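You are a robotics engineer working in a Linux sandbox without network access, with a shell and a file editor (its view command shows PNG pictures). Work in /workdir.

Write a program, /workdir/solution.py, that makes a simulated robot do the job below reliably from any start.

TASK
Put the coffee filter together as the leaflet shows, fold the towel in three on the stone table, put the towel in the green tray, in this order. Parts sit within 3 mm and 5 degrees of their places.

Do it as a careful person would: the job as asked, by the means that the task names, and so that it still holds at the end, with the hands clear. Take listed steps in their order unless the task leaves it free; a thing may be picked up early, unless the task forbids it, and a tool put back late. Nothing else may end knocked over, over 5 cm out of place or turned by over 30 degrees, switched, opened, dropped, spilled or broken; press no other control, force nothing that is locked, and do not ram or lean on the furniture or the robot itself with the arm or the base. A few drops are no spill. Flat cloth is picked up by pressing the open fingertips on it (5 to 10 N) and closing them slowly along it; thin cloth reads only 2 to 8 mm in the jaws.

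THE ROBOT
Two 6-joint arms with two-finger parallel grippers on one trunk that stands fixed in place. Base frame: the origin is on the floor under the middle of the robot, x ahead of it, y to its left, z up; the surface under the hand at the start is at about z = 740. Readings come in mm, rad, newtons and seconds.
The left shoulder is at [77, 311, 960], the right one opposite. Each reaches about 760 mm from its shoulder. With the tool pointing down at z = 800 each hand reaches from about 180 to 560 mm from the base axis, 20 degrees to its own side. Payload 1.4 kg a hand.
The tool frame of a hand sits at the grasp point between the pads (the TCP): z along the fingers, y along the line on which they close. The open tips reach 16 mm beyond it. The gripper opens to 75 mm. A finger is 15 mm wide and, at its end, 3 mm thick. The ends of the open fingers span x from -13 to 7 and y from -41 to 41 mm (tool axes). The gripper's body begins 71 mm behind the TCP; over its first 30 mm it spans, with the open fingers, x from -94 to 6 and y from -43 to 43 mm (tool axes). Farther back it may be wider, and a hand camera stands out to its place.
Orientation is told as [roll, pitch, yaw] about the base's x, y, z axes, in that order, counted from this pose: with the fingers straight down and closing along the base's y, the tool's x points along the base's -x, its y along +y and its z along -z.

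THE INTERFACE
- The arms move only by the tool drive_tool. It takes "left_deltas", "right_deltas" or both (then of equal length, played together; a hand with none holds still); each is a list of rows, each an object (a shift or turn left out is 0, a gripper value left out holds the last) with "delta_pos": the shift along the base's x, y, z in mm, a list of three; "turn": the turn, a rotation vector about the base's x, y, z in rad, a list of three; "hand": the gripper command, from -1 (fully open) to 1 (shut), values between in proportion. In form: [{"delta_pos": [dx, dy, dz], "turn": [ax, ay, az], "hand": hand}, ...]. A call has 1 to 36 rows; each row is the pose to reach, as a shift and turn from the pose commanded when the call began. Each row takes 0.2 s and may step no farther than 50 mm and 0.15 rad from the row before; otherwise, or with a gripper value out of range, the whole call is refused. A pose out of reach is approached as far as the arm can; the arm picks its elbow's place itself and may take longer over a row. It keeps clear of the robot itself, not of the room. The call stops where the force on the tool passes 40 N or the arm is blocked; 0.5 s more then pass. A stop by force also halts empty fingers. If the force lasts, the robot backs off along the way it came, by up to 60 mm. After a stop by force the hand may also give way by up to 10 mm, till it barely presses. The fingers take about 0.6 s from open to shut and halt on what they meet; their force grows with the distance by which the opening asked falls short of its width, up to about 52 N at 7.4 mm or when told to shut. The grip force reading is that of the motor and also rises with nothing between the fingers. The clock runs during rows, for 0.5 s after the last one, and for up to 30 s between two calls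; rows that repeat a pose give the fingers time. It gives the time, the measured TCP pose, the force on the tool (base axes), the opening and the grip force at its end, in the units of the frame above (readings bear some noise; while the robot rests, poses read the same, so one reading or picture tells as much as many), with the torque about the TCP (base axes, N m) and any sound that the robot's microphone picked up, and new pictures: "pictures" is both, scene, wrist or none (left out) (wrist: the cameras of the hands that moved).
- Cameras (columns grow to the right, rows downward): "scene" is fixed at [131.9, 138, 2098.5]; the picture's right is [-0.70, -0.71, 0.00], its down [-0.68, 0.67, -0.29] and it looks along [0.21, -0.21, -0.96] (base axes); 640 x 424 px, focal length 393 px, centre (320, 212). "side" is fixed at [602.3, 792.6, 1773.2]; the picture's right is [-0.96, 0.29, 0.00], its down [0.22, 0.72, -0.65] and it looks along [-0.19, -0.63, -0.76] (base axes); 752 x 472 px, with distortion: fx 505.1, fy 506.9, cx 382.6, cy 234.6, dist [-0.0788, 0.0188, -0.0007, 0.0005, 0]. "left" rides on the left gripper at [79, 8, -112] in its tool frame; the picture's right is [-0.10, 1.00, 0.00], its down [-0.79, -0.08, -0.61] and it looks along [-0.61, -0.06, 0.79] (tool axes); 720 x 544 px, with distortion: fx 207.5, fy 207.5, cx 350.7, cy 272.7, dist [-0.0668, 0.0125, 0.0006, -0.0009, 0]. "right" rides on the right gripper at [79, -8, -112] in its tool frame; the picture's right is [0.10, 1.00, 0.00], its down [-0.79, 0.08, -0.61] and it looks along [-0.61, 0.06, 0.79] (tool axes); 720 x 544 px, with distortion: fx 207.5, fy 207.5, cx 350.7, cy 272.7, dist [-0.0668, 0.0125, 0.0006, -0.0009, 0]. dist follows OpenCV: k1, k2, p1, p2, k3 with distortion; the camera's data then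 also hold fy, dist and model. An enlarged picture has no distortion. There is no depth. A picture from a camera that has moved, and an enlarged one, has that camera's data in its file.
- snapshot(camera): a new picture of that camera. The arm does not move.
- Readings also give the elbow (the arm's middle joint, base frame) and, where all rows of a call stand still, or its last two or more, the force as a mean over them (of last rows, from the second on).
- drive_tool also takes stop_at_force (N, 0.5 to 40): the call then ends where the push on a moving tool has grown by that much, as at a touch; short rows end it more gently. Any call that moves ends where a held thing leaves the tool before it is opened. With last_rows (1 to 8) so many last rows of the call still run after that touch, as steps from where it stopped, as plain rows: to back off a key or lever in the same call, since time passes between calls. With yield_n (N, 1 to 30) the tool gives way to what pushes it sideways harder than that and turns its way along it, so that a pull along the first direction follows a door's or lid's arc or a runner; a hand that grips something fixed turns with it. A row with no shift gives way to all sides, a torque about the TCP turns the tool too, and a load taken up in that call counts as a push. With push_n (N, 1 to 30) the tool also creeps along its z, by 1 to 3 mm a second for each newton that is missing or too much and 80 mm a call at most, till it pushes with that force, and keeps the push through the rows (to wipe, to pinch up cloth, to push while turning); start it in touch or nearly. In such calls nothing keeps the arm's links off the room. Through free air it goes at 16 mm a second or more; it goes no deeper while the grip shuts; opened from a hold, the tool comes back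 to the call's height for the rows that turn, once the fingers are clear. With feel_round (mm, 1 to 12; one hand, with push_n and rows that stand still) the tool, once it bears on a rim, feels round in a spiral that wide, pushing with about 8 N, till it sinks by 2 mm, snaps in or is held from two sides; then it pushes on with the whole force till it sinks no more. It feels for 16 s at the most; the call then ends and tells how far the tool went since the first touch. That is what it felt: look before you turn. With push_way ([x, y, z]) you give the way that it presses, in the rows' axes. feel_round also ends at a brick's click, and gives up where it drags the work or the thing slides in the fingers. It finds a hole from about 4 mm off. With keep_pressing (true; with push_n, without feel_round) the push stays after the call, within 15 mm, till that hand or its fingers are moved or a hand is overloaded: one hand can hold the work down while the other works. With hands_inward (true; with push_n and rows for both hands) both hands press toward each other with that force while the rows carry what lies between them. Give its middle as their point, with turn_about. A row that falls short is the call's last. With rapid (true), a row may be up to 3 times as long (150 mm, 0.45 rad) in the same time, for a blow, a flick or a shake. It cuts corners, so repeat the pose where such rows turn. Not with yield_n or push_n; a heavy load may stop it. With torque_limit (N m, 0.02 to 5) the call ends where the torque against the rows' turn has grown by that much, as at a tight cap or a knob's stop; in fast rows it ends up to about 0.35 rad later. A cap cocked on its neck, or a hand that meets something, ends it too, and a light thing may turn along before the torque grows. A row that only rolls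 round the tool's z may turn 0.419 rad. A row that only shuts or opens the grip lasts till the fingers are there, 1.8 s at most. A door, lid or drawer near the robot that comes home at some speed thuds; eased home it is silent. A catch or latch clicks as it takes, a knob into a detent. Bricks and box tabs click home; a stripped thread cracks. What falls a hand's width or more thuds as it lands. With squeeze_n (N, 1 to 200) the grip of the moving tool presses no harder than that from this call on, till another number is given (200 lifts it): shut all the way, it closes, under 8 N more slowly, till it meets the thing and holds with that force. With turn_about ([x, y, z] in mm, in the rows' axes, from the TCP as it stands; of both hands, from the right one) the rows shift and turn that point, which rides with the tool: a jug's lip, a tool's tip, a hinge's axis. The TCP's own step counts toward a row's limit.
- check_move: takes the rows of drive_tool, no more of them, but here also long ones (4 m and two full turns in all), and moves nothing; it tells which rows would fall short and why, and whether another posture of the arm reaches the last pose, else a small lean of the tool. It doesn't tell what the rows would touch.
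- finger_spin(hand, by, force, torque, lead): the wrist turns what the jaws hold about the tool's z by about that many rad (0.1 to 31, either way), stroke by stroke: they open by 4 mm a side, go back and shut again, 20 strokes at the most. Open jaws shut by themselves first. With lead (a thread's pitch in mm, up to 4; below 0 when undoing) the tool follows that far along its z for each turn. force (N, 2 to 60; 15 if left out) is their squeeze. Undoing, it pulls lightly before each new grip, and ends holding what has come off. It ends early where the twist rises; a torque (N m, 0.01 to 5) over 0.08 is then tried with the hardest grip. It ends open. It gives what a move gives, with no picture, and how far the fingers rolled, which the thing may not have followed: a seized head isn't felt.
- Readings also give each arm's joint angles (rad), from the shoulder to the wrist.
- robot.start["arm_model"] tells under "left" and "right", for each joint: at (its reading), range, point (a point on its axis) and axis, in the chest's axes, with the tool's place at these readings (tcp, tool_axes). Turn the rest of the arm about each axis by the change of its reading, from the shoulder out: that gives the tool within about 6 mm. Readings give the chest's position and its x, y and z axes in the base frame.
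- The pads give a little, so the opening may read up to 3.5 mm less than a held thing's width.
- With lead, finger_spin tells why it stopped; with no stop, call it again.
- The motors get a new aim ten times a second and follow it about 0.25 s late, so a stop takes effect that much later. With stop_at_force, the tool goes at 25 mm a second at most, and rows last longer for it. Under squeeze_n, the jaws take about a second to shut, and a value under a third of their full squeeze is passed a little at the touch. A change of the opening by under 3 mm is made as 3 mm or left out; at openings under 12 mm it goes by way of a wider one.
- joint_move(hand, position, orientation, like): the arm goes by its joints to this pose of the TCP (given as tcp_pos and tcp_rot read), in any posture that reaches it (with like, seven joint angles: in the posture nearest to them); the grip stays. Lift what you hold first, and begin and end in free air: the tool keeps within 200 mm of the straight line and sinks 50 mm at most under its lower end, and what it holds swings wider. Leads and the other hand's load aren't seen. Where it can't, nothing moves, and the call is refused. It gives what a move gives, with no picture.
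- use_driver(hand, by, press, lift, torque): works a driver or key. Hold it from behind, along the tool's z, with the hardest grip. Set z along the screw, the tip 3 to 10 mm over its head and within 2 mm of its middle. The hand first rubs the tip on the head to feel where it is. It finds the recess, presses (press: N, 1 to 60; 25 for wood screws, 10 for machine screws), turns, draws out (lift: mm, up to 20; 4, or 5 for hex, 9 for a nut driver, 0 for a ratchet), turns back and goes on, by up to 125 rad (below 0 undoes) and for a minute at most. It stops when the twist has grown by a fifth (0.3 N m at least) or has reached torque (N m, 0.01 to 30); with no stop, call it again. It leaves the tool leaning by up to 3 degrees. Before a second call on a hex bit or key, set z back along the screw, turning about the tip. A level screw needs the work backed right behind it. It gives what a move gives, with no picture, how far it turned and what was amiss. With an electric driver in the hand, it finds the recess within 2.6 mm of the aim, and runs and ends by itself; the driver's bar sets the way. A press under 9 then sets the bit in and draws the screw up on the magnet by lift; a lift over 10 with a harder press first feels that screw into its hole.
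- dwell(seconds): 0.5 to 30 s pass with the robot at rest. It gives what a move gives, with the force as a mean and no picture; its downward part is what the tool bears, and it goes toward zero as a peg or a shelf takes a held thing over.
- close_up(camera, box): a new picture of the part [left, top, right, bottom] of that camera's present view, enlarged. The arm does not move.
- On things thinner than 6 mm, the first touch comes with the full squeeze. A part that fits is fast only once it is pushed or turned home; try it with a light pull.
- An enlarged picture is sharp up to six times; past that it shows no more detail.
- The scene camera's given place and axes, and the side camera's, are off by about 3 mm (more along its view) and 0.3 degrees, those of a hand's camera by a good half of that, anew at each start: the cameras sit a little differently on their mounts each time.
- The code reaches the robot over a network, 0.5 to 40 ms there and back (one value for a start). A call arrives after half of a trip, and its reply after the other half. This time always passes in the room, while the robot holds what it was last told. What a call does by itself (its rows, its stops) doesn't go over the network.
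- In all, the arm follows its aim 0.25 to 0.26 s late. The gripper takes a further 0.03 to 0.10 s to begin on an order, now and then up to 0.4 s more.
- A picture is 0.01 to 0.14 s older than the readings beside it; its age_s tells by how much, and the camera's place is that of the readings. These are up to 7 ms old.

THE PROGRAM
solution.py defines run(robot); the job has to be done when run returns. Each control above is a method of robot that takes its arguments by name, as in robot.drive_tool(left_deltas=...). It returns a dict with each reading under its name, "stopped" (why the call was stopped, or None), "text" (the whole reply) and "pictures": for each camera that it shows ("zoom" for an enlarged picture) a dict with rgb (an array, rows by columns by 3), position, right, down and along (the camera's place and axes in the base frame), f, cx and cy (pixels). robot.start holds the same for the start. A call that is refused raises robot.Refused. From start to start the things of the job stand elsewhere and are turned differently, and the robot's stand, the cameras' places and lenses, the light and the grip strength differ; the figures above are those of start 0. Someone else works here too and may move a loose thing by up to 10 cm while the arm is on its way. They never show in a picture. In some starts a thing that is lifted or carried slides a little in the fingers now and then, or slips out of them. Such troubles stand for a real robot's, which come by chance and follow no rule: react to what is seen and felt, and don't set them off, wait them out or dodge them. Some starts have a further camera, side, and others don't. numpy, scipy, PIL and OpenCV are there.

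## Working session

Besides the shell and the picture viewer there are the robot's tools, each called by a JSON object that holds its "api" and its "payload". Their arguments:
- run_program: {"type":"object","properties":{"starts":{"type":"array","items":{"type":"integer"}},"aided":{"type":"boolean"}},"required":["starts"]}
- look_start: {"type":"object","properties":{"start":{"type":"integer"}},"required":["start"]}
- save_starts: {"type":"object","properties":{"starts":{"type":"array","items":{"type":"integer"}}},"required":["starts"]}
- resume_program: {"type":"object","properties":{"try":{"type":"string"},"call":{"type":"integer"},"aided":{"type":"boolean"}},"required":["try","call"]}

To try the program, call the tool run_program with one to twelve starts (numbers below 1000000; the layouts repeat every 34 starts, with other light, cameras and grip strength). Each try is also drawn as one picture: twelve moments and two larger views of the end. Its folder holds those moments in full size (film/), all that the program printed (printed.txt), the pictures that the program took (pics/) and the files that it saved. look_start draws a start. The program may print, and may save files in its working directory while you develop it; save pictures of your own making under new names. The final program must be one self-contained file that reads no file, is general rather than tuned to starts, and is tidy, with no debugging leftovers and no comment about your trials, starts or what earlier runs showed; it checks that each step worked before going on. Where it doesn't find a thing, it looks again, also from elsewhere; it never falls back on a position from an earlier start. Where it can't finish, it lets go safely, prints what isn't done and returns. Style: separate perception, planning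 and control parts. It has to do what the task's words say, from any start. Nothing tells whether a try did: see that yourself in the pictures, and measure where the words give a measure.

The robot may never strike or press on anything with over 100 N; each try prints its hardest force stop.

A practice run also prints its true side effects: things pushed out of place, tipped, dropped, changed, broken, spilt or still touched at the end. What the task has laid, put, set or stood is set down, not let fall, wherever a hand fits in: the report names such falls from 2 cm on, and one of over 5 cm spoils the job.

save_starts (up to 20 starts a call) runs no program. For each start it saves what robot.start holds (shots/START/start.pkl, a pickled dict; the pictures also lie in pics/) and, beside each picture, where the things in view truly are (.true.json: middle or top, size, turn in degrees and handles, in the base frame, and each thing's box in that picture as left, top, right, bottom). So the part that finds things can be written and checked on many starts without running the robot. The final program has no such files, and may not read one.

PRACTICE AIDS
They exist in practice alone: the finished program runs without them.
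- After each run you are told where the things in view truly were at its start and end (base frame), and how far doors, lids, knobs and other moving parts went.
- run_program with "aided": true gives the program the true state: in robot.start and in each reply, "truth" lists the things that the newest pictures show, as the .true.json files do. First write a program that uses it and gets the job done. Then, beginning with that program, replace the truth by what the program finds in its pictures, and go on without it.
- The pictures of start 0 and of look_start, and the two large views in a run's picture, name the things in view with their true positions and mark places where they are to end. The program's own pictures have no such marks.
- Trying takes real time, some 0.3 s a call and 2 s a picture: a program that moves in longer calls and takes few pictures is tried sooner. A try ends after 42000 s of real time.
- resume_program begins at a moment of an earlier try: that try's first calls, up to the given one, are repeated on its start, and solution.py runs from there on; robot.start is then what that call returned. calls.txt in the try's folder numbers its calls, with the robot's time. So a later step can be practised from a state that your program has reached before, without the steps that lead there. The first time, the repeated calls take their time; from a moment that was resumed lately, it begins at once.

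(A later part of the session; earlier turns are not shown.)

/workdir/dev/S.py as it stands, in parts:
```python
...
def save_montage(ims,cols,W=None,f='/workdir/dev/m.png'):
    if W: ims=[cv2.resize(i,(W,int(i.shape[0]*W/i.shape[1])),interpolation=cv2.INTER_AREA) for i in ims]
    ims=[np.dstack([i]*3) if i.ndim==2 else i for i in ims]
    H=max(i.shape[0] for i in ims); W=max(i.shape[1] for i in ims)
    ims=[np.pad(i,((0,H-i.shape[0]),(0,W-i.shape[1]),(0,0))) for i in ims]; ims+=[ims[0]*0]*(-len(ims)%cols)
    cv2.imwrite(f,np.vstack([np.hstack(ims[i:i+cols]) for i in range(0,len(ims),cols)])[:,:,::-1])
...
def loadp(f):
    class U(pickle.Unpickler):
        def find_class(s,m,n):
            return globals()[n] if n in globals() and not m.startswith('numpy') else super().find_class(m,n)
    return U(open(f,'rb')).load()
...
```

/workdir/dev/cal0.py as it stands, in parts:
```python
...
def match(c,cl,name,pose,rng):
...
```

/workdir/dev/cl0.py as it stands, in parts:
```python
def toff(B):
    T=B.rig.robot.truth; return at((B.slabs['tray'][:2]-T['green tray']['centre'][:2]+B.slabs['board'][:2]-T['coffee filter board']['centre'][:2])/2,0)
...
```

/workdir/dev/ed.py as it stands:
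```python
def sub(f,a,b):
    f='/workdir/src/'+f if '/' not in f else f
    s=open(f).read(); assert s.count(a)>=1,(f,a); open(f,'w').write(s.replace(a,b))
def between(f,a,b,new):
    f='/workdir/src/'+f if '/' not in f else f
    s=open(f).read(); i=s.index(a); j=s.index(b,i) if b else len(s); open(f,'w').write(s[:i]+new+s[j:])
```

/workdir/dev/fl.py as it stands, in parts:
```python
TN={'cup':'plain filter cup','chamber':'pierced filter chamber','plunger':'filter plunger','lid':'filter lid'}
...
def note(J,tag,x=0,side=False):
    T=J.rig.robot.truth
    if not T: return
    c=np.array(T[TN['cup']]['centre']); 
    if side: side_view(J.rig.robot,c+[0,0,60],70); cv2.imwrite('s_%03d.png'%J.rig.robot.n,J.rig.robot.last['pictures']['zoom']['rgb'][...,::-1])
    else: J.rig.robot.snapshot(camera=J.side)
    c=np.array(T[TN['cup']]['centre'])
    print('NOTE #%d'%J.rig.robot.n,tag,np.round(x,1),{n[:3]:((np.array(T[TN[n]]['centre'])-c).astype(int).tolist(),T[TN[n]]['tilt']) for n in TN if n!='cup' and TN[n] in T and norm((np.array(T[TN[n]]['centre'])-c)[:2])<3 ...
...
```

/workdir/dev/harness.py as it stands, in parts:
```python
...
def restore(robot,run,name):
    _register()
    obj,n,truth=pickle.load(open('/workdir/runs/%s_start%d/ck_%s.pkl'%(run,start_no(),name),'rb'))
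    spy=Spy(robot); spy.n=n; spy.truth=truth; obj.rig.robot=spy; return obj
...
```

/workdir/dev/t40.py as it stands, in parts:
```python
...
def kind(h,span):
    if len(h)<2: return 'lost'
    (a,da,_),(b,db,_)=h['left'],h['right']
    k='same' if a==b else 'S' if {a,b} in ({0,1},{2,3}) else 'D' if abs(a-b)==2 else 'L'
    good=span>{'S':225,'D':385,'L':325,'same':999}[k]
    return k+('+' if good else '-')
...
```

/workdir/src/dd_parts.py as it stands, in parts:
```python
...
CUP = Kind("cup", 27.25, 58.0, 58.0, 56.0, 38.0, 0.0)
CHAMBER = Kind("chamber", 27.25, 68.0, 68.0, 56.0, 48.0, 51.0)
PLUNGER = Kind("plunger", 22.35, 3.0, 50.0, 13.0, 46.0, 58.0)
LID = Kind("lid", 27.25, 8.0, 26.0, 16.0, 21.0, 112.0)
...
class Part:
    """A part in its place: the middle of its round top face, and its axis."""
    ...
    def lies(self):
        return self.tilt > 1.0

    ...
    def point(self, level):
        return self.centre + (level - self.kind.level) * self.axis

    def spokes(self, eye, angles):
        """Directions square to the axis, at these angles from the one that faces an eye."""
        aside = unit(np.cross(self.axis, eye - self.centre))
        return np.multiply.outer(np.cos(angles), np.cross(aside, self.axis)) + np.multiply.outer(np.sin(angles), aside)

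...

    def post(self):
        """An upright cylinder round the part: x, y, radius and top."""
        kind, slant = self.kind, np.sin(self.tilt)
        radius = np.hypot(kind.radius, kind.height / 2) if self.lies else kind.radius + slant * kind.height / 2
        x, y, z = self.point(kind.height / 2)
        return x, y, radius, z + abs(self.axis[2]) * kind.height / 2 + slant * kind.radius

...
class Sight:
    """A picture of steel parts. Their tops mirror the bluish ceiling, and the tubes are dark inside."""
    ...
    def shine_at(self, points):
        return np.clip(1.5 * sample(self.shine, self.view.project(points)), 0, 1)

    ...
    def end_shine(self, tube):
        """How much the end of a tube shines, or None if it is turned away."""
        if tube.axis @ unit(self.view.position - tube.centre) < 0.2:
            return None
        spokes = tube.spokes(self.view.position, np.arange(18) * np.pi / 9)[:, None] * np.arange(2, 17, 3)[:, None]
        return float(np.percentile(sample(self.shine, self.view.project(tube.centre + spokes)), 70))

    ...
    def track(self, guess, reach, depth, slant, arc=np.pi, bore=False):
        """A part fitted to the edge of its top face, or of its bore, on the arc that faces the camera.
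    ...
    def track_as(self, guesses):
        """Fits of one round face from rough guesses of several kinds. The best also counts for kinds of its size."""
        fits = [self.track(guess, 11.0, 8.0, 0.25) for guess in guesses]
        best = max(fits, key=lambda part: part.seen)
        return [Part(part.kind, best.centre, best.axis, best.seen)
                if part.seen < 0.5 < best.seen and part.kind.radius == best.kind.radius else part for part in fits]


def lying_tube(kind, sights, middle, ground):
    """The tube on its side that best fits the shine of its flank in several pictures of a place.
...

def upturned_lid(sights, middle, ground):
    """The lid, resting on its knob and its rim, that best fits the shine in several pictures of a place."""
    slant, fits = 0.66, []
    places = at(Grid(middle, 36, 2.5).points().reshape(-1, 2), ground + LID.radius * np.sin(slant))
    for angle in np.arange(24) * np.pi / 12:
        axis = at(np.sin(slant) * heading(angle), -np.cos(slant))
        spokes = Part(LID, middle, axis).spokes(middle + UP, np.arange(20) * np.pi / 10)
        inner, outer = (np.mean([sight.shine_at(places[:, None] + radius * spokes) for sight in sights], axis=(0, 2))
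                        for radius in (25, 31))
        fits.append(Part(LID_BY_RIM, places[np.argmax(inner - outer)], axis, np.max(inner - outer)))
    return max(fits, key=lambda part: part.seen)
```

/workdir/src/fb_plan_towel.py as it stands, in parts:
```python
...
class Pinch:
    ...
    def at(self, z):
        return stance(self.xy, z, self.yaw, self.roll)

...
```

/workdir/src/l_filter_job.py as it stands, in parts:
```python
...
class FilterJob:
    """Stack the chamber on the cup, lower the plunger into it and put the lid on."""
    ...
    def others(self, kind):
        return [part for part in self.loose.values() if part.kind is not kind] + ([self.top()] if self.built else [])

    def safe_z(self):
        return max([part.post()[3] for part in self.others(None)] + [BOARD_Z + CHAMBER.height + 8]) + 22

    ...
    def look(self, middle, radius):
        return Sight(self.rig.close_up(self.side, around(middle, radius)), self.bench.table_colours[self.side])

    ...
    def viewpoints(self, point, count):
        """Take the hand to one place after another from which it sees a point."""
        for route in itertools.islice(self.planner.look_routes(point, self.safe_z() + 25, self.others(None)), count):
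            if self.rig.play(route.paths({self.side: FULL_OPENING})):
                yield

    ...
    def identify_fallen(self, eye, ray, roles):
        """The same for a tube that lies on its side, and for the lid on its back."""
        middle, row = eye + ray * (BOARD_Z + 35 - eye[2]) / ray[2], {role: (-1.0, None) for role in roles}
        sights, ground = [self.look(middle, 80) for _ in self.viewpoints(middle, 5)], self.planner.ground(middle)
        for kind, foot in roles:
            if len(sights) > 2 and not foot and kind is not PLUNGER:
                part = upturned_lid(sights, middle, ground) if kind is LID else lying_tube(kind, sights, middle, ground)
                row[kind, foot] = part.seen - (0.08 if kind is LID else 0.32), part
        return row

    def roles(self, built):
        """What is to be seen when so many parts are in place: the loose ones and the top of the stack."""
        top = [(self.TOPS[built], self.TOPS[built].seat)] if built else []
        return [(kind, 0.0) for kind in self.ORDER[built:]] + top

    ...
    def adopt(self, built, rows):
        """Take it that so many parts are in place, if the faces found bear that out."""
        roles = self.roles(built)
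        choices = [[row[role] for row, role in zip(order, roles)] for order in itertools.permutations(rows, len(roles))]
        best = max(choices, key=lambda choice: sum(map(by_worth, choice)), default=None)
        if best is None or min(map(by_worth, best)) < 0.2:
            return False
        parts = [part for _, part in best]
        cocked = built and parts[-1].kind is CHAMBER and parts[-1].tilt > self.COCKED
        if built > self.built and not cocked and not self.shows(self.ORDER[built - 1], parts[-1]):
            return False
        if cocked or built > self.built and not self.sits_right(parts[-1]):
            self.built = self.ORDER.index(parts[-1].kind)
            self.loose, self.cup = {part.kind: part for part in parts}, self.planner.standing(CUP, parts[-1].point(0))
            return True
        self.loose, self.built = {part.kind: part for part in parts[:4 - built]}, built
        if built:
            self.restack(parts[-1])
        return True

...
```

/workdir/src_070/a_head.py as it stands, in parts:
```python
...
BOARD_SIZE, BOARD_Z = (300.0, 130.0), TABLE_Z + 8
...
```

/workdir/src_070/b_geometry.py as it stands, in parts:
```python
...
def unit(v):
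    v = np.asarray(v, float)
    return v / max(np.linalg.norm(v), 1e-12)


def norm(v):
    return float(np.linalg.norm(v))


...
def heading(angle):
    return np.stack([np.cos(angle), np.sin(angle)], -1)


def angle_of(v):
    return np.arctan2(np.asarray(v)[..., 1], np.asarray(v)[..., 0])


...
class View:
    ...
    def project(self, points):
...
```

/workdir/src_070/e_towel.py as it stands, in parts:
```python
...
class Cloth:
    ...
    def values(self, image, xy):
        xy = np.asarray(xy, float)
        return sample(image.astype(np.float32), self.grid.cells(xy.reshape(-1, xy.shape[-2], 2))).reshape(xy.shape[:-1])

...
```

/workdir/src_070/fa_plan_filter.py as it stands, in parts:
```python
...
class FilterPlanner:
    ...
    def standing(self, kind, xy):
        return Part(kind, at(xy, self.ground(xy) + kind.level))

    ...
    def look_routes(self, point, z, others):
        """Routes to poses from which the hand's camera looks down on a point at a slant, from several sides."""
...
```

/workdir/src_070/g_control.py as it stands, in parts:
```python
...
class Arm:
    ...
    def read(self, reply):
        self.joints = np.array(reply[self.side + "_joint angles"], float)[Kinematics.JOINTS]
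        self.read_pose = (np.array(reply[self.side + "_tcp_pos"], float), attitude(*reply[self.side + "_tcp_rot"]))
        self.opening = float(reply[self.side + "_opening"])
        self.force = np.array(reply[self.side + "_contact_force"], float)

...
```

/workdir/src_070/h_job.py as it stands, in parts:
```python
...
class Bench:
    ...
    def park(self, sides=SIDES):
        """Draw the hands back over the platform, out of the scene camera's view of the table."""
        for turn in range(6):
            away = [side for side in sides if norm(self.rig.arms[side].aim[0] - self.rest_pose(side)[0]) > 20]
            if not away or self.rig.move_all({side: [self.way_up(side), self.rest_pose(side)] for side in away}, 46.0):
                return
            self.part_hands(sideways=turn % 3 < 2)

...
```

```bash
cd /workdir/dev; cat > t120.py <<'E'
from S import *
fs=sorted(glob.glob('../runs/*/ly_*.pkl')); print(len(fs)); seen=set()
import re
for d in sorted({os.path.dirname(f) for f in fs}):
    k=0
    for l in open(d+'/log.txt'):
        m=re.match(r'LYING #(\d+) chamber (\d) seen ([\d.]+)',l)
        if m and float(m[3])>.26 and k<2:
            f=d+'/ly_%03d.pkl'%int(m[1]); k+=1
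            try: views,mid,gr,col,T,to=loadp(f)
            except Exception as e: print(f,e); continue
            S=[Sight(v,col) for v in views]; t=T['pierced filter chamber']
            ps=[lying_tube(CHAMBER,S,mid,gr+h) for h in (0,51)]
            print(f[8:],len(S),t['tilt'],*['| %.2f %s %s'%(p.seen,np.round(p.point(34)-t['centre']-to),p.axis) for p in ps])
E
python3 t120.py
```

```text
253
047_start122/ly_137.pkl 5 17 | 0.59 [  26. -194.  -11.] [0.72 0.69 0.  ] | 0.27 [   2. -194.   40.] [0.29 0.96 0.  ]
047_start122/ly_209.pkl 5 17 | 0.61 [  38. -192.  -11.] [0.72 0.69 0.  ] | 0.27 [  14. -194.   40.] [ 0.11 -0.99 -0.  ]
047_start124/ly_114.pkl 3 90 | 0.82 [-0. -1.  0.] [-0.03  1.    0.  ] | 0.37 [-22.  19.  51.] [ 0.03 -1.   -0.  ]
047_start126/ly_132.pkl 5 90 | 0.79 [-1.  5.  0.] [-0.42  0.91  0.  ] | 0.28 [-11.  -3.  51.] [0.96 0.28 0.  ]
049_start142/ly_095.pkl 3 0 | 0.33 [120.  70. -14.] [ 0.03 -1.   -0.  ] | 0.17 [86. 30. 37.] [-1. -0. -0.]
049_start142/ly_164.pkl 3 0 | 0.32 [116.  18. -14.] [ 0.03 -1.   -0.  ] | 0.20 [78. 32. 37.] [-1. -0. -0.]
049_start145/ly_512.pkl 3 0 | 0.28 [263.  62. -65.] [-0.01 -1.   -0.  ] | 0.19 [215.  30. -14.] [0.01 1.   0.  ]
049_start145/ly_591.pkl 5 0 | 0.33 [-143.  154.  -65.] [-0.11  0.99  0.  ] | 0.14 [-147.  128.  -14.] [ 0.88 -0.48 -0.  ]
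051_start154/ly_116.pkl 5 14 | 0.48 [-76.  84.  -2.] [-0.27  0.96  0.  ] | 0.15 [-104.   98.   49.] [ 0.11 -0.99 -0.  ]
051_start154/ly_182.pkl 5 14 | 0.38 [-72.  78.  -2.] [0.09 1.   0.  ] | 0.12 [-82.  48.  49.] [1. 0. 0.]
068_start242/ly_095.pkl 3 0 | 0.30 [ 192. -220.  -14.] [-0.49  0.87  0.  ] | 0.16 [ 170. -226.   37.] [-0.99 -0.12 -0.  ]
068_start242/ly_104.pkl 3 0 | 0.49 [270.  94. -14.] [-0.21 -0.98 -0.  ] | 0.38 [246.  62.  37.] [-0.01 -1.   -0.  ]
068_start244/ly_110.pkl 3 0 | 0.31 [262.  41. -14.] [ 0.03 -1.   -0.  ] | 0.22 [260.  29.  37.] [-0.89 -0.46 -0.  ]
069_start276/ly_296.pkl 5 0 | 0.37 [ 29. -48. -57.] [1. 0. 0.] | 0.25 [ 17. -20.  -6.] [-0.44 -0.9  -0.  ]
069_start276/ly_342.pkl 5 0 | 0.38 [ 29. -46. -57.] [1. 0. 0.] | 0.26 [ 19. -18.  -6.] [-0.36 -0.93 -0.  ]
072_start288/ly_788.pkl 3 54 | 0.27 [ -5.  -5. -54.] [-0.54 -0.84 -0.  ] | 0.54 [-3. 11. -3.] [-0.94  0.33  0.  ]
```

```bash
cd /workdir/dev; grep -n "class Grid" -A32 ../src/b_geometry.py; grep -n "^def at(" -A8 ../src/b_geometry.py; cat > t121.py <<'E'
from S import *
views,mid,gr,col,T,to=loadp('../runs/072_start288/ly_788.pkl'); S=[Sight(v,col) for v in views]
print(mid,T['pierced filter chamber'],T['plain filter cup'],to)
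save_montage([v.rgb for v in views]+[(np.clip(1.5*s.shine,0,1)*255).astype(np.uint8) for s in S],3,440)
E
python3 t121.py
```

```text
161:class Grid:
162-    """A map of a level patch of the room: rows run along x, columns along y."""
163-
164-    def __init__(self, middle, half, step):
165-        self.step, self.count = step, int(2 * half / step) + 1
166-        self.origin = np.asarray(middle[:2], float) - half
167-
168-    def world(self, cells):
169-        return self.origin + np.asarray(cells, float)[..., ::-1] * self.step
170-
171-    def cells(self, xy):
172-        return ((np.asarray(xy, float)[..., :2] - self.origin) / self.step)[..., ::-1]
173-
174-    def points(self):
175-        return self.world(np.stack(np.meshgrid(*[np.arange(self.count)] * 2), -1))
176-
177-    def pixels(self, view, z):
178-        return view.pixels(at(self.points(), z))
179-
180-
181-class Kinematics:
182-    """One arm's six working joints (swing, three hinges, wrist yaw, roll), from the robot's model."""
183-
184-    JOINTS = [0, 1, 3, 4, 5, 6]
185-
186-    def __init__(self, model, chest_position, chest_axes):
187-        origin, axes = np.array(chest_position, float), np.array(chest_axes, float)
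188-        self.zero = np.array(model["at"], float)[self.JOINTS]
189-        self.limits = np.array(model["range"], float)[self.JOINTS]
190-        self.points = np.array(model["point"], float)[self.JOINTS] @ axes + origin
191-        self.axes = np.array([unit(a) for a in np.array(model["axis"], float)[self.JOINTS] @ axes])
192-        self.tcp = np.array(model["tcp"], float) @ axes + origin
193-        self.tool = Rotation.from_matrix((np.array(model["tool_axes"], float) @ axes).T).as_matrix()
59:def at(xy, z):
60-    xy = np.asarray(xy, float)
61-    return np.stack(np.broadcast_arrays(xy[..., 0], xy[..., 1], z), -1)
62-
63-
64-def fit(errors, x, mean, spread, scale, rounds=5):
65-    """Robust least squares: errors far beyond scale count little; x keeps near mean within spread."""
66-    x, spread = np.array(x, float), np.asarray(spread, float)
67-    for _ in range(rounds):
[463.71 236.06 783.  ] {'name': 'pierced filter chamber', 'centre': [471.0, 219.0, 830.0], 'size': [56.0, 55.0, 68.0], 'yaw': -73.0, 'tilt': 54, 'foot_top_z': [779.0, 881.0]} {'name': 'plain filter cup', 'centre': [460.0, 225.0, 777.0], 'size': [56.0, 56.0, 58.0], 'yaw': 100.0, 'tilt': 0, 'foot_top_z': [748.0, 806.0]} [-10.16 -11.82   0.  ]
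```

View /workdir/dev/m.png

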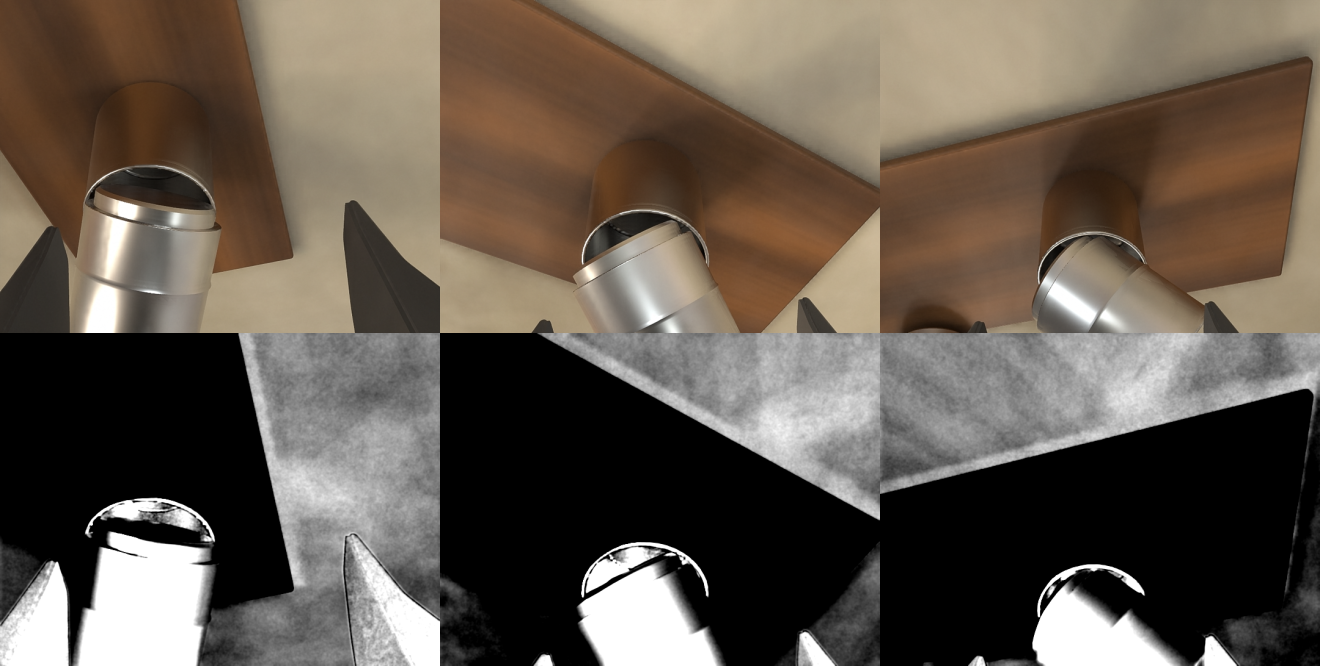

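```bash
cd /workdir/dev; cp -r ../src ../src_072; cat > /tmp/p.py <<'E'
from ed import *
sub('dd_parts.py','''        fits = [self.track(guess, 11.0, 8.0, 0.25) for guess in guesses]
        best = max(fits, key=lambda part: part.seen)
''','''        for starts in (guesses, [guess.leaning_from(self.view.position) for guess in guesses]):
            fits = [self.track(start, 11.0, 8.0, 0.25) for start in starts]
            best = max(fits, key=lambda part: part.seen)
            if not 0.15 < best.seen < 0.45:
                break
''')
sub('dd_parts.py','''    def post(self):
''','''    def leaning_from(self, eye):
        """The part as it would stand with one side on the board's edge, leaning away from an eye."""
        axis = unit(at(0.3 * unit((self.centre - eye)[:2]), 1))
        return Part(self.kind, self.point(self.kind.level / 3) + 2 * self.kind.level / 3 * axis, axis)

    def post(self):
''')
sub('dd_parts.py','''def upturned_lid(sights''','''def perched_chamber(sights, cup):
    """The chamber, lying at a slant in the cup's mouth, that best fits the shine in several pictures of the cup."""
    fits = []
    for way in heading(np.arange(48) * np.pi / 24):
        tube = Part(CHAMBER, cup.centre + at(39 * way, 42), at(0.85 * way, 0.53))
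        flanks = [tube.point(np.arange(10, 67, 4)[:, None, None])
                  + 24 * tube.spokes(sight.view.position, np.linspace(-1, 1, 9)) for sight in sights]
        tube.seen = np.mean([sight.shine_at(flank) for sight, flank in zip(sights, flanks)])
        fits.append(tube)
    return max(fits, key=lambda part: part.seen)


def upturned_lid(sights''')
E
PYTHONPATH=.:$PYTHONPATH python3 /tmp/p.py; ls ../runs/072_start288/pics | head -40 | tr '\n' ' '; grep -n "def true_view" -A14 ../src/g_control.py; sed -n 60,64p ../runs/072_start288/calls.txt; cat e21.py e22.py | head -30
```

```text
000_left.json 000_left.png 000_right.json 000_right.png 000_scene.json 000_scene.png 000_side.json 000_side.png 003_scene.json 003_scene.png 006_left.json 006_left.png 010_left.json 010_left.png 013_left.json 013_left.png 017_left.json 017_left.png 021_left.json 021_left.png 024_left.json 024_left.png 028_left.json 028_left.png 033_right.json 033_right.png 036_right.json 036_right.png 040_right.json 040_right.png 043_right.json 043_right.png 047_right.json 047_right.png 050_right.json 050_right.png 054_right.json 054_right.png 060_zoom.json 060_zoom.png 252:    def true_view(self, camera, view):
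253-        if camera == "scene":
254-            return correct_scene(view, self.scene_error)
255-        arm = self.arms[camera]
256-        return arm.errors.correct(view, arm.joints, arm.lean)
257-
258-    def lens(self, camera):
259-        """A camera as it now truly stands, without a new picture."""
260-        if camera == "scene":
261-            return self.true_view(camera, self.lenses[camera])
262-        position, axes = self.arms[camera].read_pose
263-        return self.true_view(camera, self.lenses[camera].moved(axes, position))
264-
265-    def raw_picture(self, camera):
266-        self.rest()
60 69.0 s close_up
61 71.2 s drive_tool
62 72.2 s dwell
63 72.2 s close_up
64 74.2 s drive_tool
def wake(robot,run,name='filter'):
    B=restore(robot,run,name); B=getattr(B,'bench',B); rig=B.rig
    for a in rig.arms.values(): a.read(robot.start); a.aim=a.pose; a.unsure=True
    rig.still=False; return B
def run(robot):
    B=wake(robot,'029'); rig=B.rig; H=ClothHands(B); h='left'; w0=rig.arms[h].opening
    def sh(tag):
        shot(B,H,h,tag,45); print(tag,H.tip(h),np.degrees(Rotation.from_matrix(rig.arms[h].pose[1]*[-1,1,-1]).as_euler('xyz')),rig.arms[h].force)
    sh('above'); sshot(B,H.tip(h),50,'above')
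    for w in (w0,40,30,20,10,0):
        rig.stand({h:[w]*2},push_n=7.0,push_way=[0,0,-1],squeeze_n=15.,keep_pressing=True); sh('w%d'%w)
    sshot(B,H.tip(h),50,'shut')
def wake(robot,run,name):
    J=restore(robot,run,name); rig=J.rig
    for a in rig.arms.values(): a.read(robot.start); a.aim=a.pose; a.unsure=True
    rig.still=False; DEV['J']=J; return J
CK={22:372,24:397,25:412,28:458,29:515,30:349,33:429,34:336,41:430}
def variant():
    f='/workdir/dev/var_%d.txt'%start_no(); L=open(f).read().strip().split('\n'); open(f,'w').write('\n'.join(L[1:])+'\n'); print('VARIANT',L[0]); return eval('dict(%s)'%L[0])
def in_tray(J):
    C=tcorners(J); t=J.bench.slab('tray'); return np.c_[t.local(C),C[:,2]-740].astype(int).tolist()
def run(robot):
    J=wake(robot,'032','f_%d'%CK[start_no()]); V=variant(); B=J.bench; H=J.hands; rig=J.rig
    cloth=J.survey(); side,p,way=J.planner.tray_way(cloth.box()); e=p.edge
    jaws=left_of(heading(p.yaw)); outer=np.sign(e.outward@jaws); bite=V['bite']
    p.width=8+bite; p.roll=-V['roll']*outer; p.sweep=-outer*jaws*p.width/2*V['sweep']; p.xy=e.point-outer*jaws*(bite-8)/2
    H.pinch({side:p}); shot(B,H,side,'shut',50); sshot(B,H.tip(side),70,str(V))
    H.carry({side:way[:2]},25.); rig.picture('scene'); C=tcorners(J); print('RESULT',V,'op',rig.arms[side].opening,'dist',np.linalg.norm(C-H.tip(side),axis=1).astype(int)); sshot(B,H.tip(side)-[0,0,140],200,'hang')
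    H.carry({side:way[2:3]},25.); print('RESULT tilt',np.degrees(Rotation.from_matrix(rig.arms[side].pose[1]*[-1,1,-1]).as_euler('xyz'))); sshot(B,H.tip(side)-[0,0,140],200,'over'); rig.picture('scene'); print('RESULT over',in_tray(J),B.slab('tray').local(H.tip(side)))
    H.carry({side:way[3:]},25.); sshot(B,at(B.slab('tray').middle,780),200,'laid'); H.let_go([side],p.width)
```

```bash
cd /workdir/dev; ls ../runs/072_start288/pics | grep zoom.png | head -12 | tr '\n' ' '; grep -n "drive_tool" ../runs/072_start288/calls.txt | awk '$2>525 && $2<535'; cat > t122.py <<'E'
from S import *
views,mid,gr,col,T,to=loadp('../runs/072_start288/ly_788.pkl'); S=[Sight(v,col) for v in views]
cup=Part(CUP,np.array([460,225,806.])+to+[8,-3,-2]); p=perched_chamber(S,cup); print(p.seen,p.axis,p.point(34)-T['pierced filter chamber']['centre']-to)
views,mid,gr,col,T,to=loadp('../runs/072_start288/ly_078.pkl'); eye=np.array([132,138,2098.])+to; ray=unit(mid-eye)
for v in views:
    s=Sight(v,col); G=[Part(k,eye+ray*(BOARD_Z-2+k.level-eye[2])/ray[2]) for k in (CUP,CHAMBER,PLUNGER,LID)]
    print([round(s.track(g,11.,8.,.25).seen,2) for g in G],[(round(p.seen,2),round(np.degrees(p.tilt))) for p in s.track_as(G)])
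E
python3 t122.py
```

```text
060_zoom.png 064_zoom.png 067_zoom.png 071_zoom.png 074_zoom.png 078_zoom.png 082_zoom.png 085_zoom.png 089_zoom.png 093_zoom.png 1001_zoom.png 1004_zoom.png 441:441 525.8 s drive_tool
442:442 527.3 s drive_tool
443:443 529.6 s drive_tool
446:446 532.8 s drive_tool
0.64084244 [-0.82  0.22  0.53] [-12.8    5.63  -1.99]
[0.28, 0.31, 0.0, 0.04] [(0.88, 20), (0.89, 20), (0.0, 17), (0.89, 20)]
[0.73, 0.81, 0.18, 0.16] [(0.73, 20), (0.81, 20), (0.18, 17), (0.81, 20)]
[0.33, 0.32, 0.0, 0.0] [(0.91, 20), (0.91, 20), (0.0, 17), (0.91, 20)]
```

```bash
cd /workdir/dev; cat > /tmp/p.py <<'E'
from ed import *
sub('l_filter_job.py','''        for route in itertools.islice(self.planner.look_routes(point, self.safe_z() + 25, self.others(None)), count):
''','''        z = self.safe_z() + (45 if self.built == 1 else 25)
        for route in itertools.islice(self.planner.look_routes(point, z, self.others(None)), count):
''')
sub('l_filter_job.py','''        """The same for a tube that lies on its side, and for the lid on its back."""
''','''        """The same for a tube on its side, for the lid on its back and for the chamber lying in the cup's mouth."""
''')
sub('l_filter_job.py','''                row[kind, foot] = part.seen - (0.08 if kind is LID else 0.32), part
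''','''                row[kind, foot] = part.seen - (0.08 if kind is LID else 0.32), part
        if self.built == 1 and norm((middle - self.cup.centre)[:2]) < 50:
            sights = [self.look(self.cup.point(85), 70) for _ in self.viewpoints(self.cup.centre, 5)]
            if len(sights) > 2:
                part = perched_chamber(sights, self.cup)
                row[CHAMBER, CHAMBER.seat] = part.seen - 0.4, part
''')
sub('l_filter_job.py','''            self.loose, self.cup = {part.kind: part for part in parts}, self.planner.standing(CUP, parts[-1].point(0))
''','''            self.loose = {part.kind: part for part in parts}
            self.cup = self.cup if parts[-1].lies else self.planner.standing(CUP, parts[-1].point(0))
''')
E
PYTHONPATH=.:$PYTHONPATH python3 /tmp/p.py
cat > e45.py <<'E'
def wake(robot,run,name):
    B=restore(robot,run,name); rig=B.rig
    for a in rig.arms.values(): a.read(robot.start); a.aim=a.pose; a.unsure=True
    rig.still=False; return B
_pc=perched_chamber
def perched_chamber(sights,cup):
    p=_pc(sights,cup); J=FD['J']; n=J.rig.robot.n; T=J.rig.robot.truth
    print('STEP perched',len(sights),p.seen,p.axis,p.point(34)-T[TN['chamber']]['centre']-toff(J.bench))
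    pickle.dump(([s.view for s in sights],cup,J.bench.table_colours[J.side],dict(T),toff(J.bench)),open('pc_%03d.pkl'%n,'wb'))
    if p.axis[0]<.5 or p.seen<.7: raise KeyError('stop')
    return p
def run(robot):
    B=wake(robot,'072','cal'); B.rig.robot.n=443; J=FilterJob(B); FD['J']=J
    J.built=1; J.cup=Part(CUP,np.array([460,225,806.])+[-10.2,-11.8,0]+[7.6,-3.7,-1.8])
    try: J.run()
    except (Failure,KeyError) as e: print('FILTERFAIL',e)
    note(J,'END'); B.park()
E
./mk.sh harness.py cl0.py cl1.py fl.py e45.py && python3 undefined.py
```

```text
attrs {'ModuleType': 3241, 'co_name': 3358, 'mid': 3276, 'snapshot': 3317, 'f_code': 3358, 'dwell': 1923, 'drive_tool': 1979, 'format_exc': 3389, 'check_move': 2049}
```

{"api": "resume_program", "payload": {"try": "072_start288", "call": 443, "aided": true}}

```text
start 288: the program ran to its end; ended at 579 s after 37 calls; force stops 0; side effects: none; picture: runs/073_start288/film.png
truly, at the start (base frame, mm): plain filter cup middle [589.0, 187.0, 776.0], turned 110.0 degrees; pierced filter chamber middle [587.0, 276.0, 780.0], turned -50.0 degrees; filter plunger middle [294.0, 280.0, 770.0], turned -36.0 degrees; filter lid middle [326.0, 133.0, 760.0], turned 92.0 degrees; towel middle [423.0, -103.0, 759.0], its own corners [[476.0, -99.0, 741.0], [448.0, -193.0, 741.0], [430.0, -208.0, 749.0], [319.0, -25.0, 741.0]], 24% lying open; stone table top [595.0, -100.0, 740.0], turned -90.0 degrees; towel tray top [406.0, -390.0, 744.0], turned -98.0 degrees; green tray middle [406.0, -390.0, 751.0], turned -98.0 degrees; coffee filter board middle [428.0, 210.0, 744.0], turned -87.0 degrees
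truly, at the end (base frame, mm): plain filter cup middle [461.0, 225.0, 777.0], turned 100.0 degrees; pierced filter chamber middle [473.0, 221.0, 830.0], turned -69.0 degrees; filter plunger middle [294.0, 280.0, 770.0], turned -36.0 degrees; filter lid middle [326.0, 133.0, 760.0], turned 92.0 degrees; towel middle [423.0, -103.0, 759.0], its own corners [[476.0, -99.0, 741.0], [448.0, -193.0, 741.0], [430.0, -208.0, 749.0], [319.0, -25.0, 741.0]], 24% lying open; stone table top [595.0, -100.0, 740.0], turned -90.0 degrees; towel tray top [406.0, -390.0, 744.0], turned -98.0 degrees; green tray middle [406.0, -390.0, 751.0], turned -98.0 degrees; coffee filter board middle [428.0, 210.0, 744.0], turned -87.0 degrees
```

```bash
cd /workdir/dev; cut -c1-130 ../runs/073_start288/log.txt | tail -22; cat > t123.py <<'E'
from S import *
views,cup,col,T,to=loadp(glob.glob('../runs/073_start288/pc_*.pkl')[0]); S=[Sight(v,col) for v in views]
p=perched_chamber(S,cup); print(p.seen,p.axis)
ims=[]
for v in views:
    im=v.rgb.copy()
    for lv in (0,34,68):
        for u in v.project(p.point(lv)+27*p.spokes(v.position,np.arange(0,6.28,.2))): cv2.circle(im,(int(u[0]),int(u[1])),3,(0,255,0),-1)
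    ims.append(im)
save_montage(ims+[(np.clip(1.5*s.shine,0,1)*255).astype(np.uint8) for s in S],len(S),300)
E
python3 t123.py
```

```text
#446 t=533/4 l[7] [307.5, 130.4, 907.7] F[-2.1, 1.4, -0.2] op 74.9 
TRACK #448 plunger seen 0.84 moved [-17.4  10.2  48.9] tilt 18.2/16 err [  19.9 -137.7   48.8]
TRACK #448 lid seen 0.84 moved [0.5 1.  1.2] tilt 18.4/19 err [ 4.6  3.7 -0. ]
#449 t=535/7 l[4] [267.2, 257.3, 911.6] F[1.7, -0.8, 0.0] op 74.9 
TRACK #451 plunger seen 0.87 moved [ 2.  -0.2 -4.7] tilt 15.2/16 err [ 9.5  2.  -4.5]
TRACK #451 lid seen 0.33 moved [ 5.2  6.8 -7.3] tilt 8.5/19 err [-18.9 147.6  -8.3]
#452 t=538/10 l[6] [460.8, 245.1, 902.1] F[-2.7, 0.2, -0.3] op 74.9 
#455 t=541/13 l[7] [464.4, 234.1, 909.7] F[-4.6, 1.6, -0.9] op 74.9 
#458 t=546/19 l[15] [468.8, 262.9, 906.5] F[-5.4, 0.0, -0.8] op 74.9 
#461 t=549/22 l[6] [478.5, 265.7, 906.8] F[-4.6, -0.3, -1.4] op 74.9 
#464 t=553/27 l[13] [445.0, 226.8, 906.6] F[4.6, -0.7, -0.1] op 74.9 
#467 t=556/30 l[7] [442.3, 214.3, 906.6] F[-4.4, 0.8, -1.4] op 74.9 
#470 t=561/35 l[14] [448.9, 237.2, 906.4] F[-5.4, 1.4, -0.9] op 74.9 
#473 t=566/41 l[21] [452.6, 207.8, 906.7] F[-4.7, 1.1, -0.1] op 74.9 
#476 t=573/48 l[26] [459.8, 238.5, 906.5] F[-4.8, 0.7, -0.7] op 74.9 
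STEP perched 5 0.7832713 [0.2 0.8 0.5] [-2.8 10.1 -1.8]
FILTERFAIL 'stop'
NOTE #479 END 0 {'cha': ([12, -4, 53], 55)} cup [461. 225. 777.] 0
#480 t=578/54 l[17] [173.0, 340.8, 1035.2] F[-0.1, -0.2, -2.0] op 74.9 
0.7832713 [0.22 0.82 0.53]
```

View /workdir/dev/m.png

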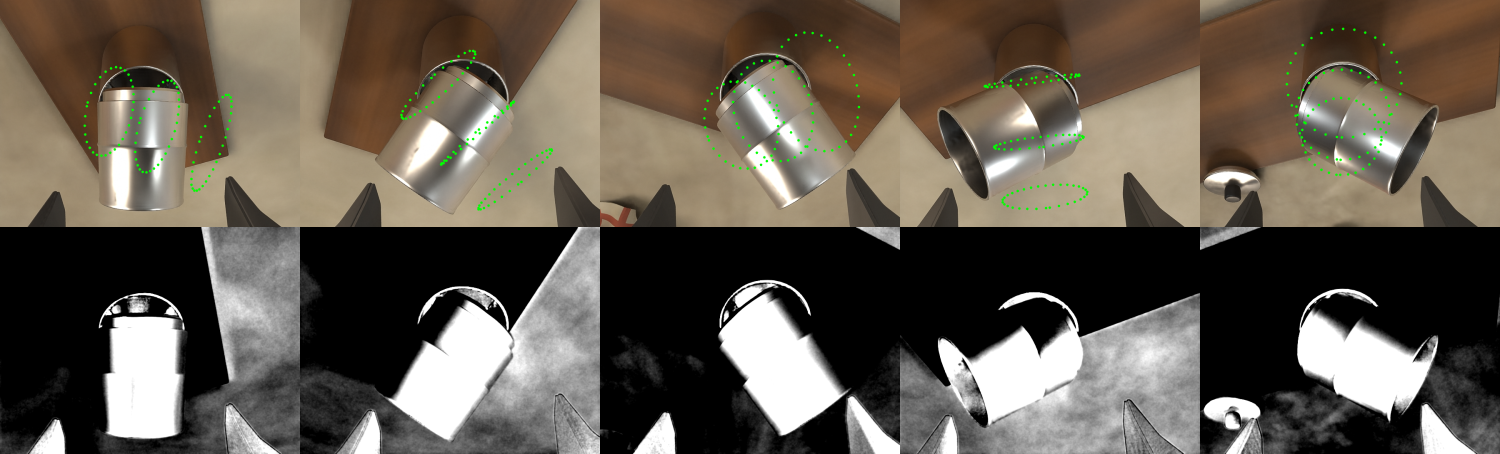

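```bash
cd /workdir/dev; cat > t124.py <<'E'
from S import *
views,cup,col,T,to=loadp(glob.glob('../runs/073_start288/pc_*.pkl')[0]); S=[Sight(v,col) for v in views]
for a in range(-180,180,20):
    way=heading(np.radians(a)); tube=Part(CHAMBER, cup.centre + at(39 * way, 42), at(0.85 * way, 0.53))
    out=[]
    for bore in (False,True):
        F=[s.track(tube,7.,7.,.5,bore=bore) for s in S if s.end_shine(tube) is not None]
        p=max(F,key=lambda p:p.seen,default=tube); out.append('| %d %.2f az %4d tilt %d %s'%(len(F),p.seen,np.degrees(angle_of(p.axis)),np.degrees(p.tilt),np.round(p.point(34)-cup.point(29))))
    fl=[tube.point(np.arange(10, 67, 4)[:, None, None])+ 24 * tube.spokes(s.view.position, np.linspace(-1, 1, 9)) for s in S]
    ring=[tube.point(62)+22*tube.spokes(s.view.position,np.arange(12)*np.pi/6) for s in S]
    print(a,'%.2f %.2f'%(np.mean([s.shine_at(f)>.9 for s,f in zip(S,fl)]),np.mean([s.shine_at(f)>.9 for s,f in zip(S,ring)])),*out)
E
python3 t124.py
```

```text
-180 0.63 0.15 | 4 0.26 az  170 tilt 71 [14. -4. 43.] | 4 0.09 az  159 tilt 58 [ -9. -10.  63.]
-160 0.64 0.13 | 4 0.00 az -160 tilt 58 [-10.  -3.  53.] | 4 0.08 az -142 tilt 44 [-17.   4.  49.]
-140 0.68 0.10 | 3 0.16 az -155 tilt 71 [10. -2. 52.] | 3 0.00 az -140 tilt 58 [-8. -7. 53.]
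-120 0.68 0.13 | 3 0.00 az -119 tilt 58 [-5. -9. 53.] | 3 0.00 az -119 tilt 58 [-5. -9. 53.]
-100 0.68 0.08 | 2 0.20 az -119 tilt 64 [  7. -10.  64.] | 2 0.00 az -100 tilt 58 [ -2. -10.  53.]
-80 0.64 0.30 | 2 0.08 az  -91 tilt 61 [  9. -13.  59.] | 2 0.00 az  -80 tilt 58 [  2. -10.  53.]
-60 0.65 0.47 | 2 0.16 az  -65 tilt 47 [  6. -12.  56.] | 2 0.00 az  -59 tilt 58 [ 5. -9. 53.]
-40 0.67 0.60 | 1 0.19 az  -34 tilt 46 [  4. -13.  61.] | 1 0.00 az  -40 tilt 58 [ 8. -7. 53.]
-20 0.70 0.68 | 1 0.39 az  -19 tilt 52 [18.  3. 45.] | 1 0.64 az  -19 tilt 55 [12. -3. 55.]
0 0.69 0.65 | 1 0.14 az  -17 tilt 56 [14. -5. 49.] | 1 0.00 az    0 tilt 58 [10.  0. 53.]
20 0.67 0.47 | 1 0.12 az  -14 tilt 57 [14. 13. 64.] | 1 0.00 az   20 tilt 58 [10.  3. 53.]
40 0.65 0.33 | 2 0.16 az   34 tilt 45 [12.  9. 55.] | 2 0.07 az   50 tilt 52 [11.  4. 60.]
60 0.66 0.20 | 2 0.27 az   62 tilt 68 [ 0.  3. 75.] | 2 0.00 az   59 tilt 58 [ 5.  9. 53.]
80 0.65 0.13 | 3 0.30 az   58 tilt 63 [-5. -2. 61.] | 3 0.00 az   80 tilt 58 [ 2. 10. 53.]
100 0.63 0.15 | 3 0.22 az   84 tilt 66 [ -3. -12.  43.] | 3 0.31 az   85 tilt 49 [-9. -4. 53.]
120 0.62 0.15 | 4 0.14 az  106 tilt 67 [-4. -9. 47.] | 4 0.00 az  119 tilt 58 [-5.  9. 53.]
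140 0.60 0.15 | 4 0.08 az  138 tilt 35 [-26.  16.  44.] | 4 0.00 az  140 tilt 58 [-8.  7. 53.]
160 0.61 0.17 | 5 0.04 az  103 tilt 20 [-39.  -6.  38.] | 5 0.00 az  160 tilt 58 [-10.   3.  53.]
```

```bash
cd /workdir/dev; cat > /tmp/p.py <<'E'
from ed import *
between('dd_parts.py','def perched_chamber(','def upturned_lid(','''def perched_chamber(sights, cup):
    """The chamber, lying at a slant on the cup's rim, whose bore best fits one of several pictures of the cup."""
    ways = heading(np.arange(48) * np.pi / 24)
    guesses = [Part(CHAMBER, cup.centre + at(39 * way, 42), at(0.83 * way, 0.56)) for way in ways]
    fits = [sight.track(guess, 7.0, 7.0, 0.5, bore=True) for sight in sights for guess in guesses
            if sight.end_shine(guess) is not None]
    return max((part for part in fits if part.lies), key=lambda part: part.seen, default=guesses[0])


''')
sub('dd_parts.py','return self.tilt > 1.0','return self.tilt > 0.8')
sub('l_filter_job.py','''            if len(sights) > 2:
                part = perched_chamber(sights, self.cup)
                row[CHAMBER, CHAMBER.seat] = part.seen - 0.4, part
''','''            part = perched_chamber(sights, self.cup)
            row[CHAMBER, CHAMBER.seat] = part.seen - 0.15, part
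''')
sub('l_filter_job.py',"and for the chamber lying in the cup's mouth","and for the chamber lying on the cup")
E
cat ed.py; PYTHONPATH=.:$PYTHONPATH python3 /tmp/p.py; grep -n "def perched" -A12 ../src/dd_parts.py; grep -n "\.lies\b" ../src/*.py; time python3 t123.py; sed -i 's/p.seen<.7/p.seen<.45/' e45.py; ./mk.sh harness.py cl0.py cl1.py fl.py e45.py && python3 undefined.py
```

```text
def sub(f,a,b):
    f='/workdir/src/'+f if '/' not in f else f
    s=open(f).read(); assert s.count(a)>=1,(f,a); open(f,'w').write(s.replace(a,b))
def between(f,a,b,new):
    f='/workdir/src/'+f if '/' not in f else f
    s=open(f).read(); i=s.index(a); j=s.index(b,i) if b else len(s); open(f,'w').write(s[:i]+new+s[j:])
175:def perched_chamber(sights, cup):
176-    """The chamber, lying at a slant on the cup's rim, whose bore best fits one of several pictures of the cup."""
177-    ways = heading(np.arange(48) * np.pi / 24)
178-    guesses = [Part(CHAMBER, cup.centre + at(39 * way, 42), at(0.83 * way, 0.56)) for way in ways]
179-    fits = [sight.track(guess, 7.0, 7.0, 0.5, bore=True) for sight in sights for guess in guesses
180-            if sight.end_shine(guess) is not None]
181-    return max((part for part in fits if part.lies), key=lambda part: part.seen, default=guesses[0])
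182-
183-
184-def upturned_lid(sights, middle, ground):
185-    """The lid, resting on its knob and its rim, that best fits the shine in several pictures of a place."""
186-    slant, fits = 0.66, []
187-    places = at(Grid(middle, 36, 2.5).points().reshape(-1, 2), ground + LID.radius * np.sin(slant))
../src/dd_parts.py:58:        radius = np.hypot(kind.radius, kind.height / 2) if self.lies else kind.radius + slant * kind.height / 2
../src/dd_parts.py:64:        middle = self.point(self.kind.height / 2) if self.lies else self.centre
../src/dd_parts.py:65:        return norm(np.cross(middle - eye, ray)) < (32 if self.lies else 22)
../src/dd_parts.py:181:    return max((part for part in fits if part.lies), key=lambda part: part.seen, default=guesses[0])
../src/l_filter_job.py:57:        part = next((part for part in self.loose.values() if part.lies), self.loose.get(self.ORDER[self.built]))
../src/l_filter_job.py:60:        if part.lies:
../src/l_filter_job.py:166:                    if all(best_worth(row) < doubt and not best_part(row).lies for row in known):
../src/l_filter_job.py:190:            self.cup = self.cup if parts[-1].lies else self.planner.standing(CUP, parts[-1].point(0))
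../src/l_filter_job.py:327:        neighbours = sorted((other for other in self.loose.values() if other is not part and not other.lies),
0.6444444444444445 [ 0.78 -0.27  0.56]
attrs {'ModuleType': 3237, 'co_name': 3354, 'mid': 3272, 'snapshot': 3313, 'f_code': 3354, 'dwell': 1920, 'drive_tool': 1976, 'format_exc': 3385, 'check_move': 2046}
real	0m0.646s
user	0m0.777s
sys	0m0.060s
```

{"api": "resume_program", "payload": {"try": "072_start288", "call": 443, "aided": true}}

```text
start 288: the program ran to its end; ended at 764 s after 238 calls; force stops 0; side effects: none; picture: runs/074_start288/film.png
truly, at the start (base frame, mm): plain filter cup middle [589.0, 187.0, 776.0], turned 110.0 degrees; pierced filter chamber middle [587.0, 276.0, 780.0], turned -50.0 degrees; filter plunger middle [294.0, 280.0, 770.0], turned -36.0 degrees; filter lid middle [326.0, 133.0, 760.0], turned 92.0 degrees; towel middle [423.0, -103.0, 759.0], its own corners [[476.0, -99.0, 741.0], [448.0, -193.0, 741.0], [430.0, -208.0, 749.0], [319.0, -25.0, 741.0]], 24% lying open; stone table top [595.0, -100.0, 740.0], turned -90.0 degrees; towel tray top [406.0, -390.0, 744.0], turned -98.0 degrees; green tray middle [406.0, -390.0, 751.0], turned -98.0 degrees; coffee filter board middle [428.0, 210.0, 744.0], turned -87.0 degrees
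truly, at the end (base frame, mm): plain filter cup middle [461.0, 223.0, 777.0], turned 100.0 degrees; pierced filter chamber middle [461.0, 223.0, 833.0], turned -90.0 degrees; filter plunger middle [462.0, 223.0, 831.0], turned 4.0 degrees; filter lid middle [461.0, 223.0, 873.0], turned 113.0 degrees; towel middle [423.0, -103.0, 759.0], its own corners [[476.0, -99.0, 741.0], [448.0, -193.0, 741.0], [430.0, -208.0, 749.0], [319.0, -25.0, 741.0]], 24% lying open; stone table top [595.0, -100.0, 740.0], turned -90.0 degrees; towel tray top [406.0, -390.0, 744.0], turned -98.0 degrees; green tray middle [406.0, -390.0, 751.0], turned -98.0 degrees; coffee filter board middle [428.0, 210.0, 744.0], turned -87.0 degrees
```

```bash
cd /workdir/dev; grep -E '^(STEP|FIRM|NOTE|FILTERFAIL|RIGHT|Not)|stopped' ../runs/074_start288/log.txt | cut -c1-150
```

```text
STEP perched 5 0.6 [ 0.8 -0.3  0.6] [ 7.2 -2.9  0.2]
STEP survey []  built 1 ['plunger', 'lid', 'chamber']
RIGHT take [ 0.  -0.1 -0.3] op 55.5
RIGHT give [-0. -1. -1.] op 55.3 None
RIGHT then 0
STEP stand_up ['chamber'] False built 1 ['plunger', 'lid', 'chamber']
STEP survey []  built 0 ['cup', 'chamber', 'plunger', 'lid']
FIRM chamber 0.2 seen 0.90
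FIRM chamber 0.1 seen 0.72
FIRM chamber 0.6 seen 0.70
FIRM chamber 0.9 seen 0.68
NOTE #564 slip_on [ 3.9 -0.7  1.9] {'cha': ([4, -1, 61], 7)} cup [461. 223. 777.] 0
STEP in_place ['chamber'] True built 1 ['plunger', 'lid']
STEP leave ['chamber'] True built 2 ['plunger', 'lid']
STEP add ['chamber'] True built 2 ['plunger', 'lid']
FIRM plunger 0.6 seen 0.97
FIRM plunger -0.7 seen 0.97
FIRM plunger -0.7 seen 0.97
FIRM plunger -0.7 seen 0.97
FIRM plunger -0.7 seen 0.97
FIRM plunger -0.7 seen 0.97
NOTE #618 lower_into [-0.7 -0.8  4.8] {'cha': ([-1, 0, 56], 0), 'plu': ([0, 0, 57], 2)} cup [461. 223. 777.] 0
STEP knob True
STEP in_place ['plunger'] True built 2 ['lid']
STEP leave ['plunger'] True built 3 ['lid']
STEP add ['plunger'] True built 3 ['lid']
FIRM lid -0.3 seen 0.70
FIRM lid -0.8 seen 0.82
FIRM lid -0.8 seen 0.82
FIRM lid -0.8 seen 0.82
NOTE #674 slip_on [ 3.5 -0.2  2.6] {'cha': ([0, 0, 56], 1), 'plu': ([1, 0, 54], 1), 'lid': ([2, 0, 98], 5)} cup [461. 223. 777.] 1
STEP lidknob 0.30
STEP in_place ['lid'] True built 3 []
STEP leave ['lid'] True built 4 []
STEP add ['lid'] True built 4 []
NOTE #680 END 0 {'cha': ([0, 0, 56], 0), 'plu': ([1, 0, 54], 0), 'lid': ([0, 0, 96], 0)} cup [461. 223. 777.] 0
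```

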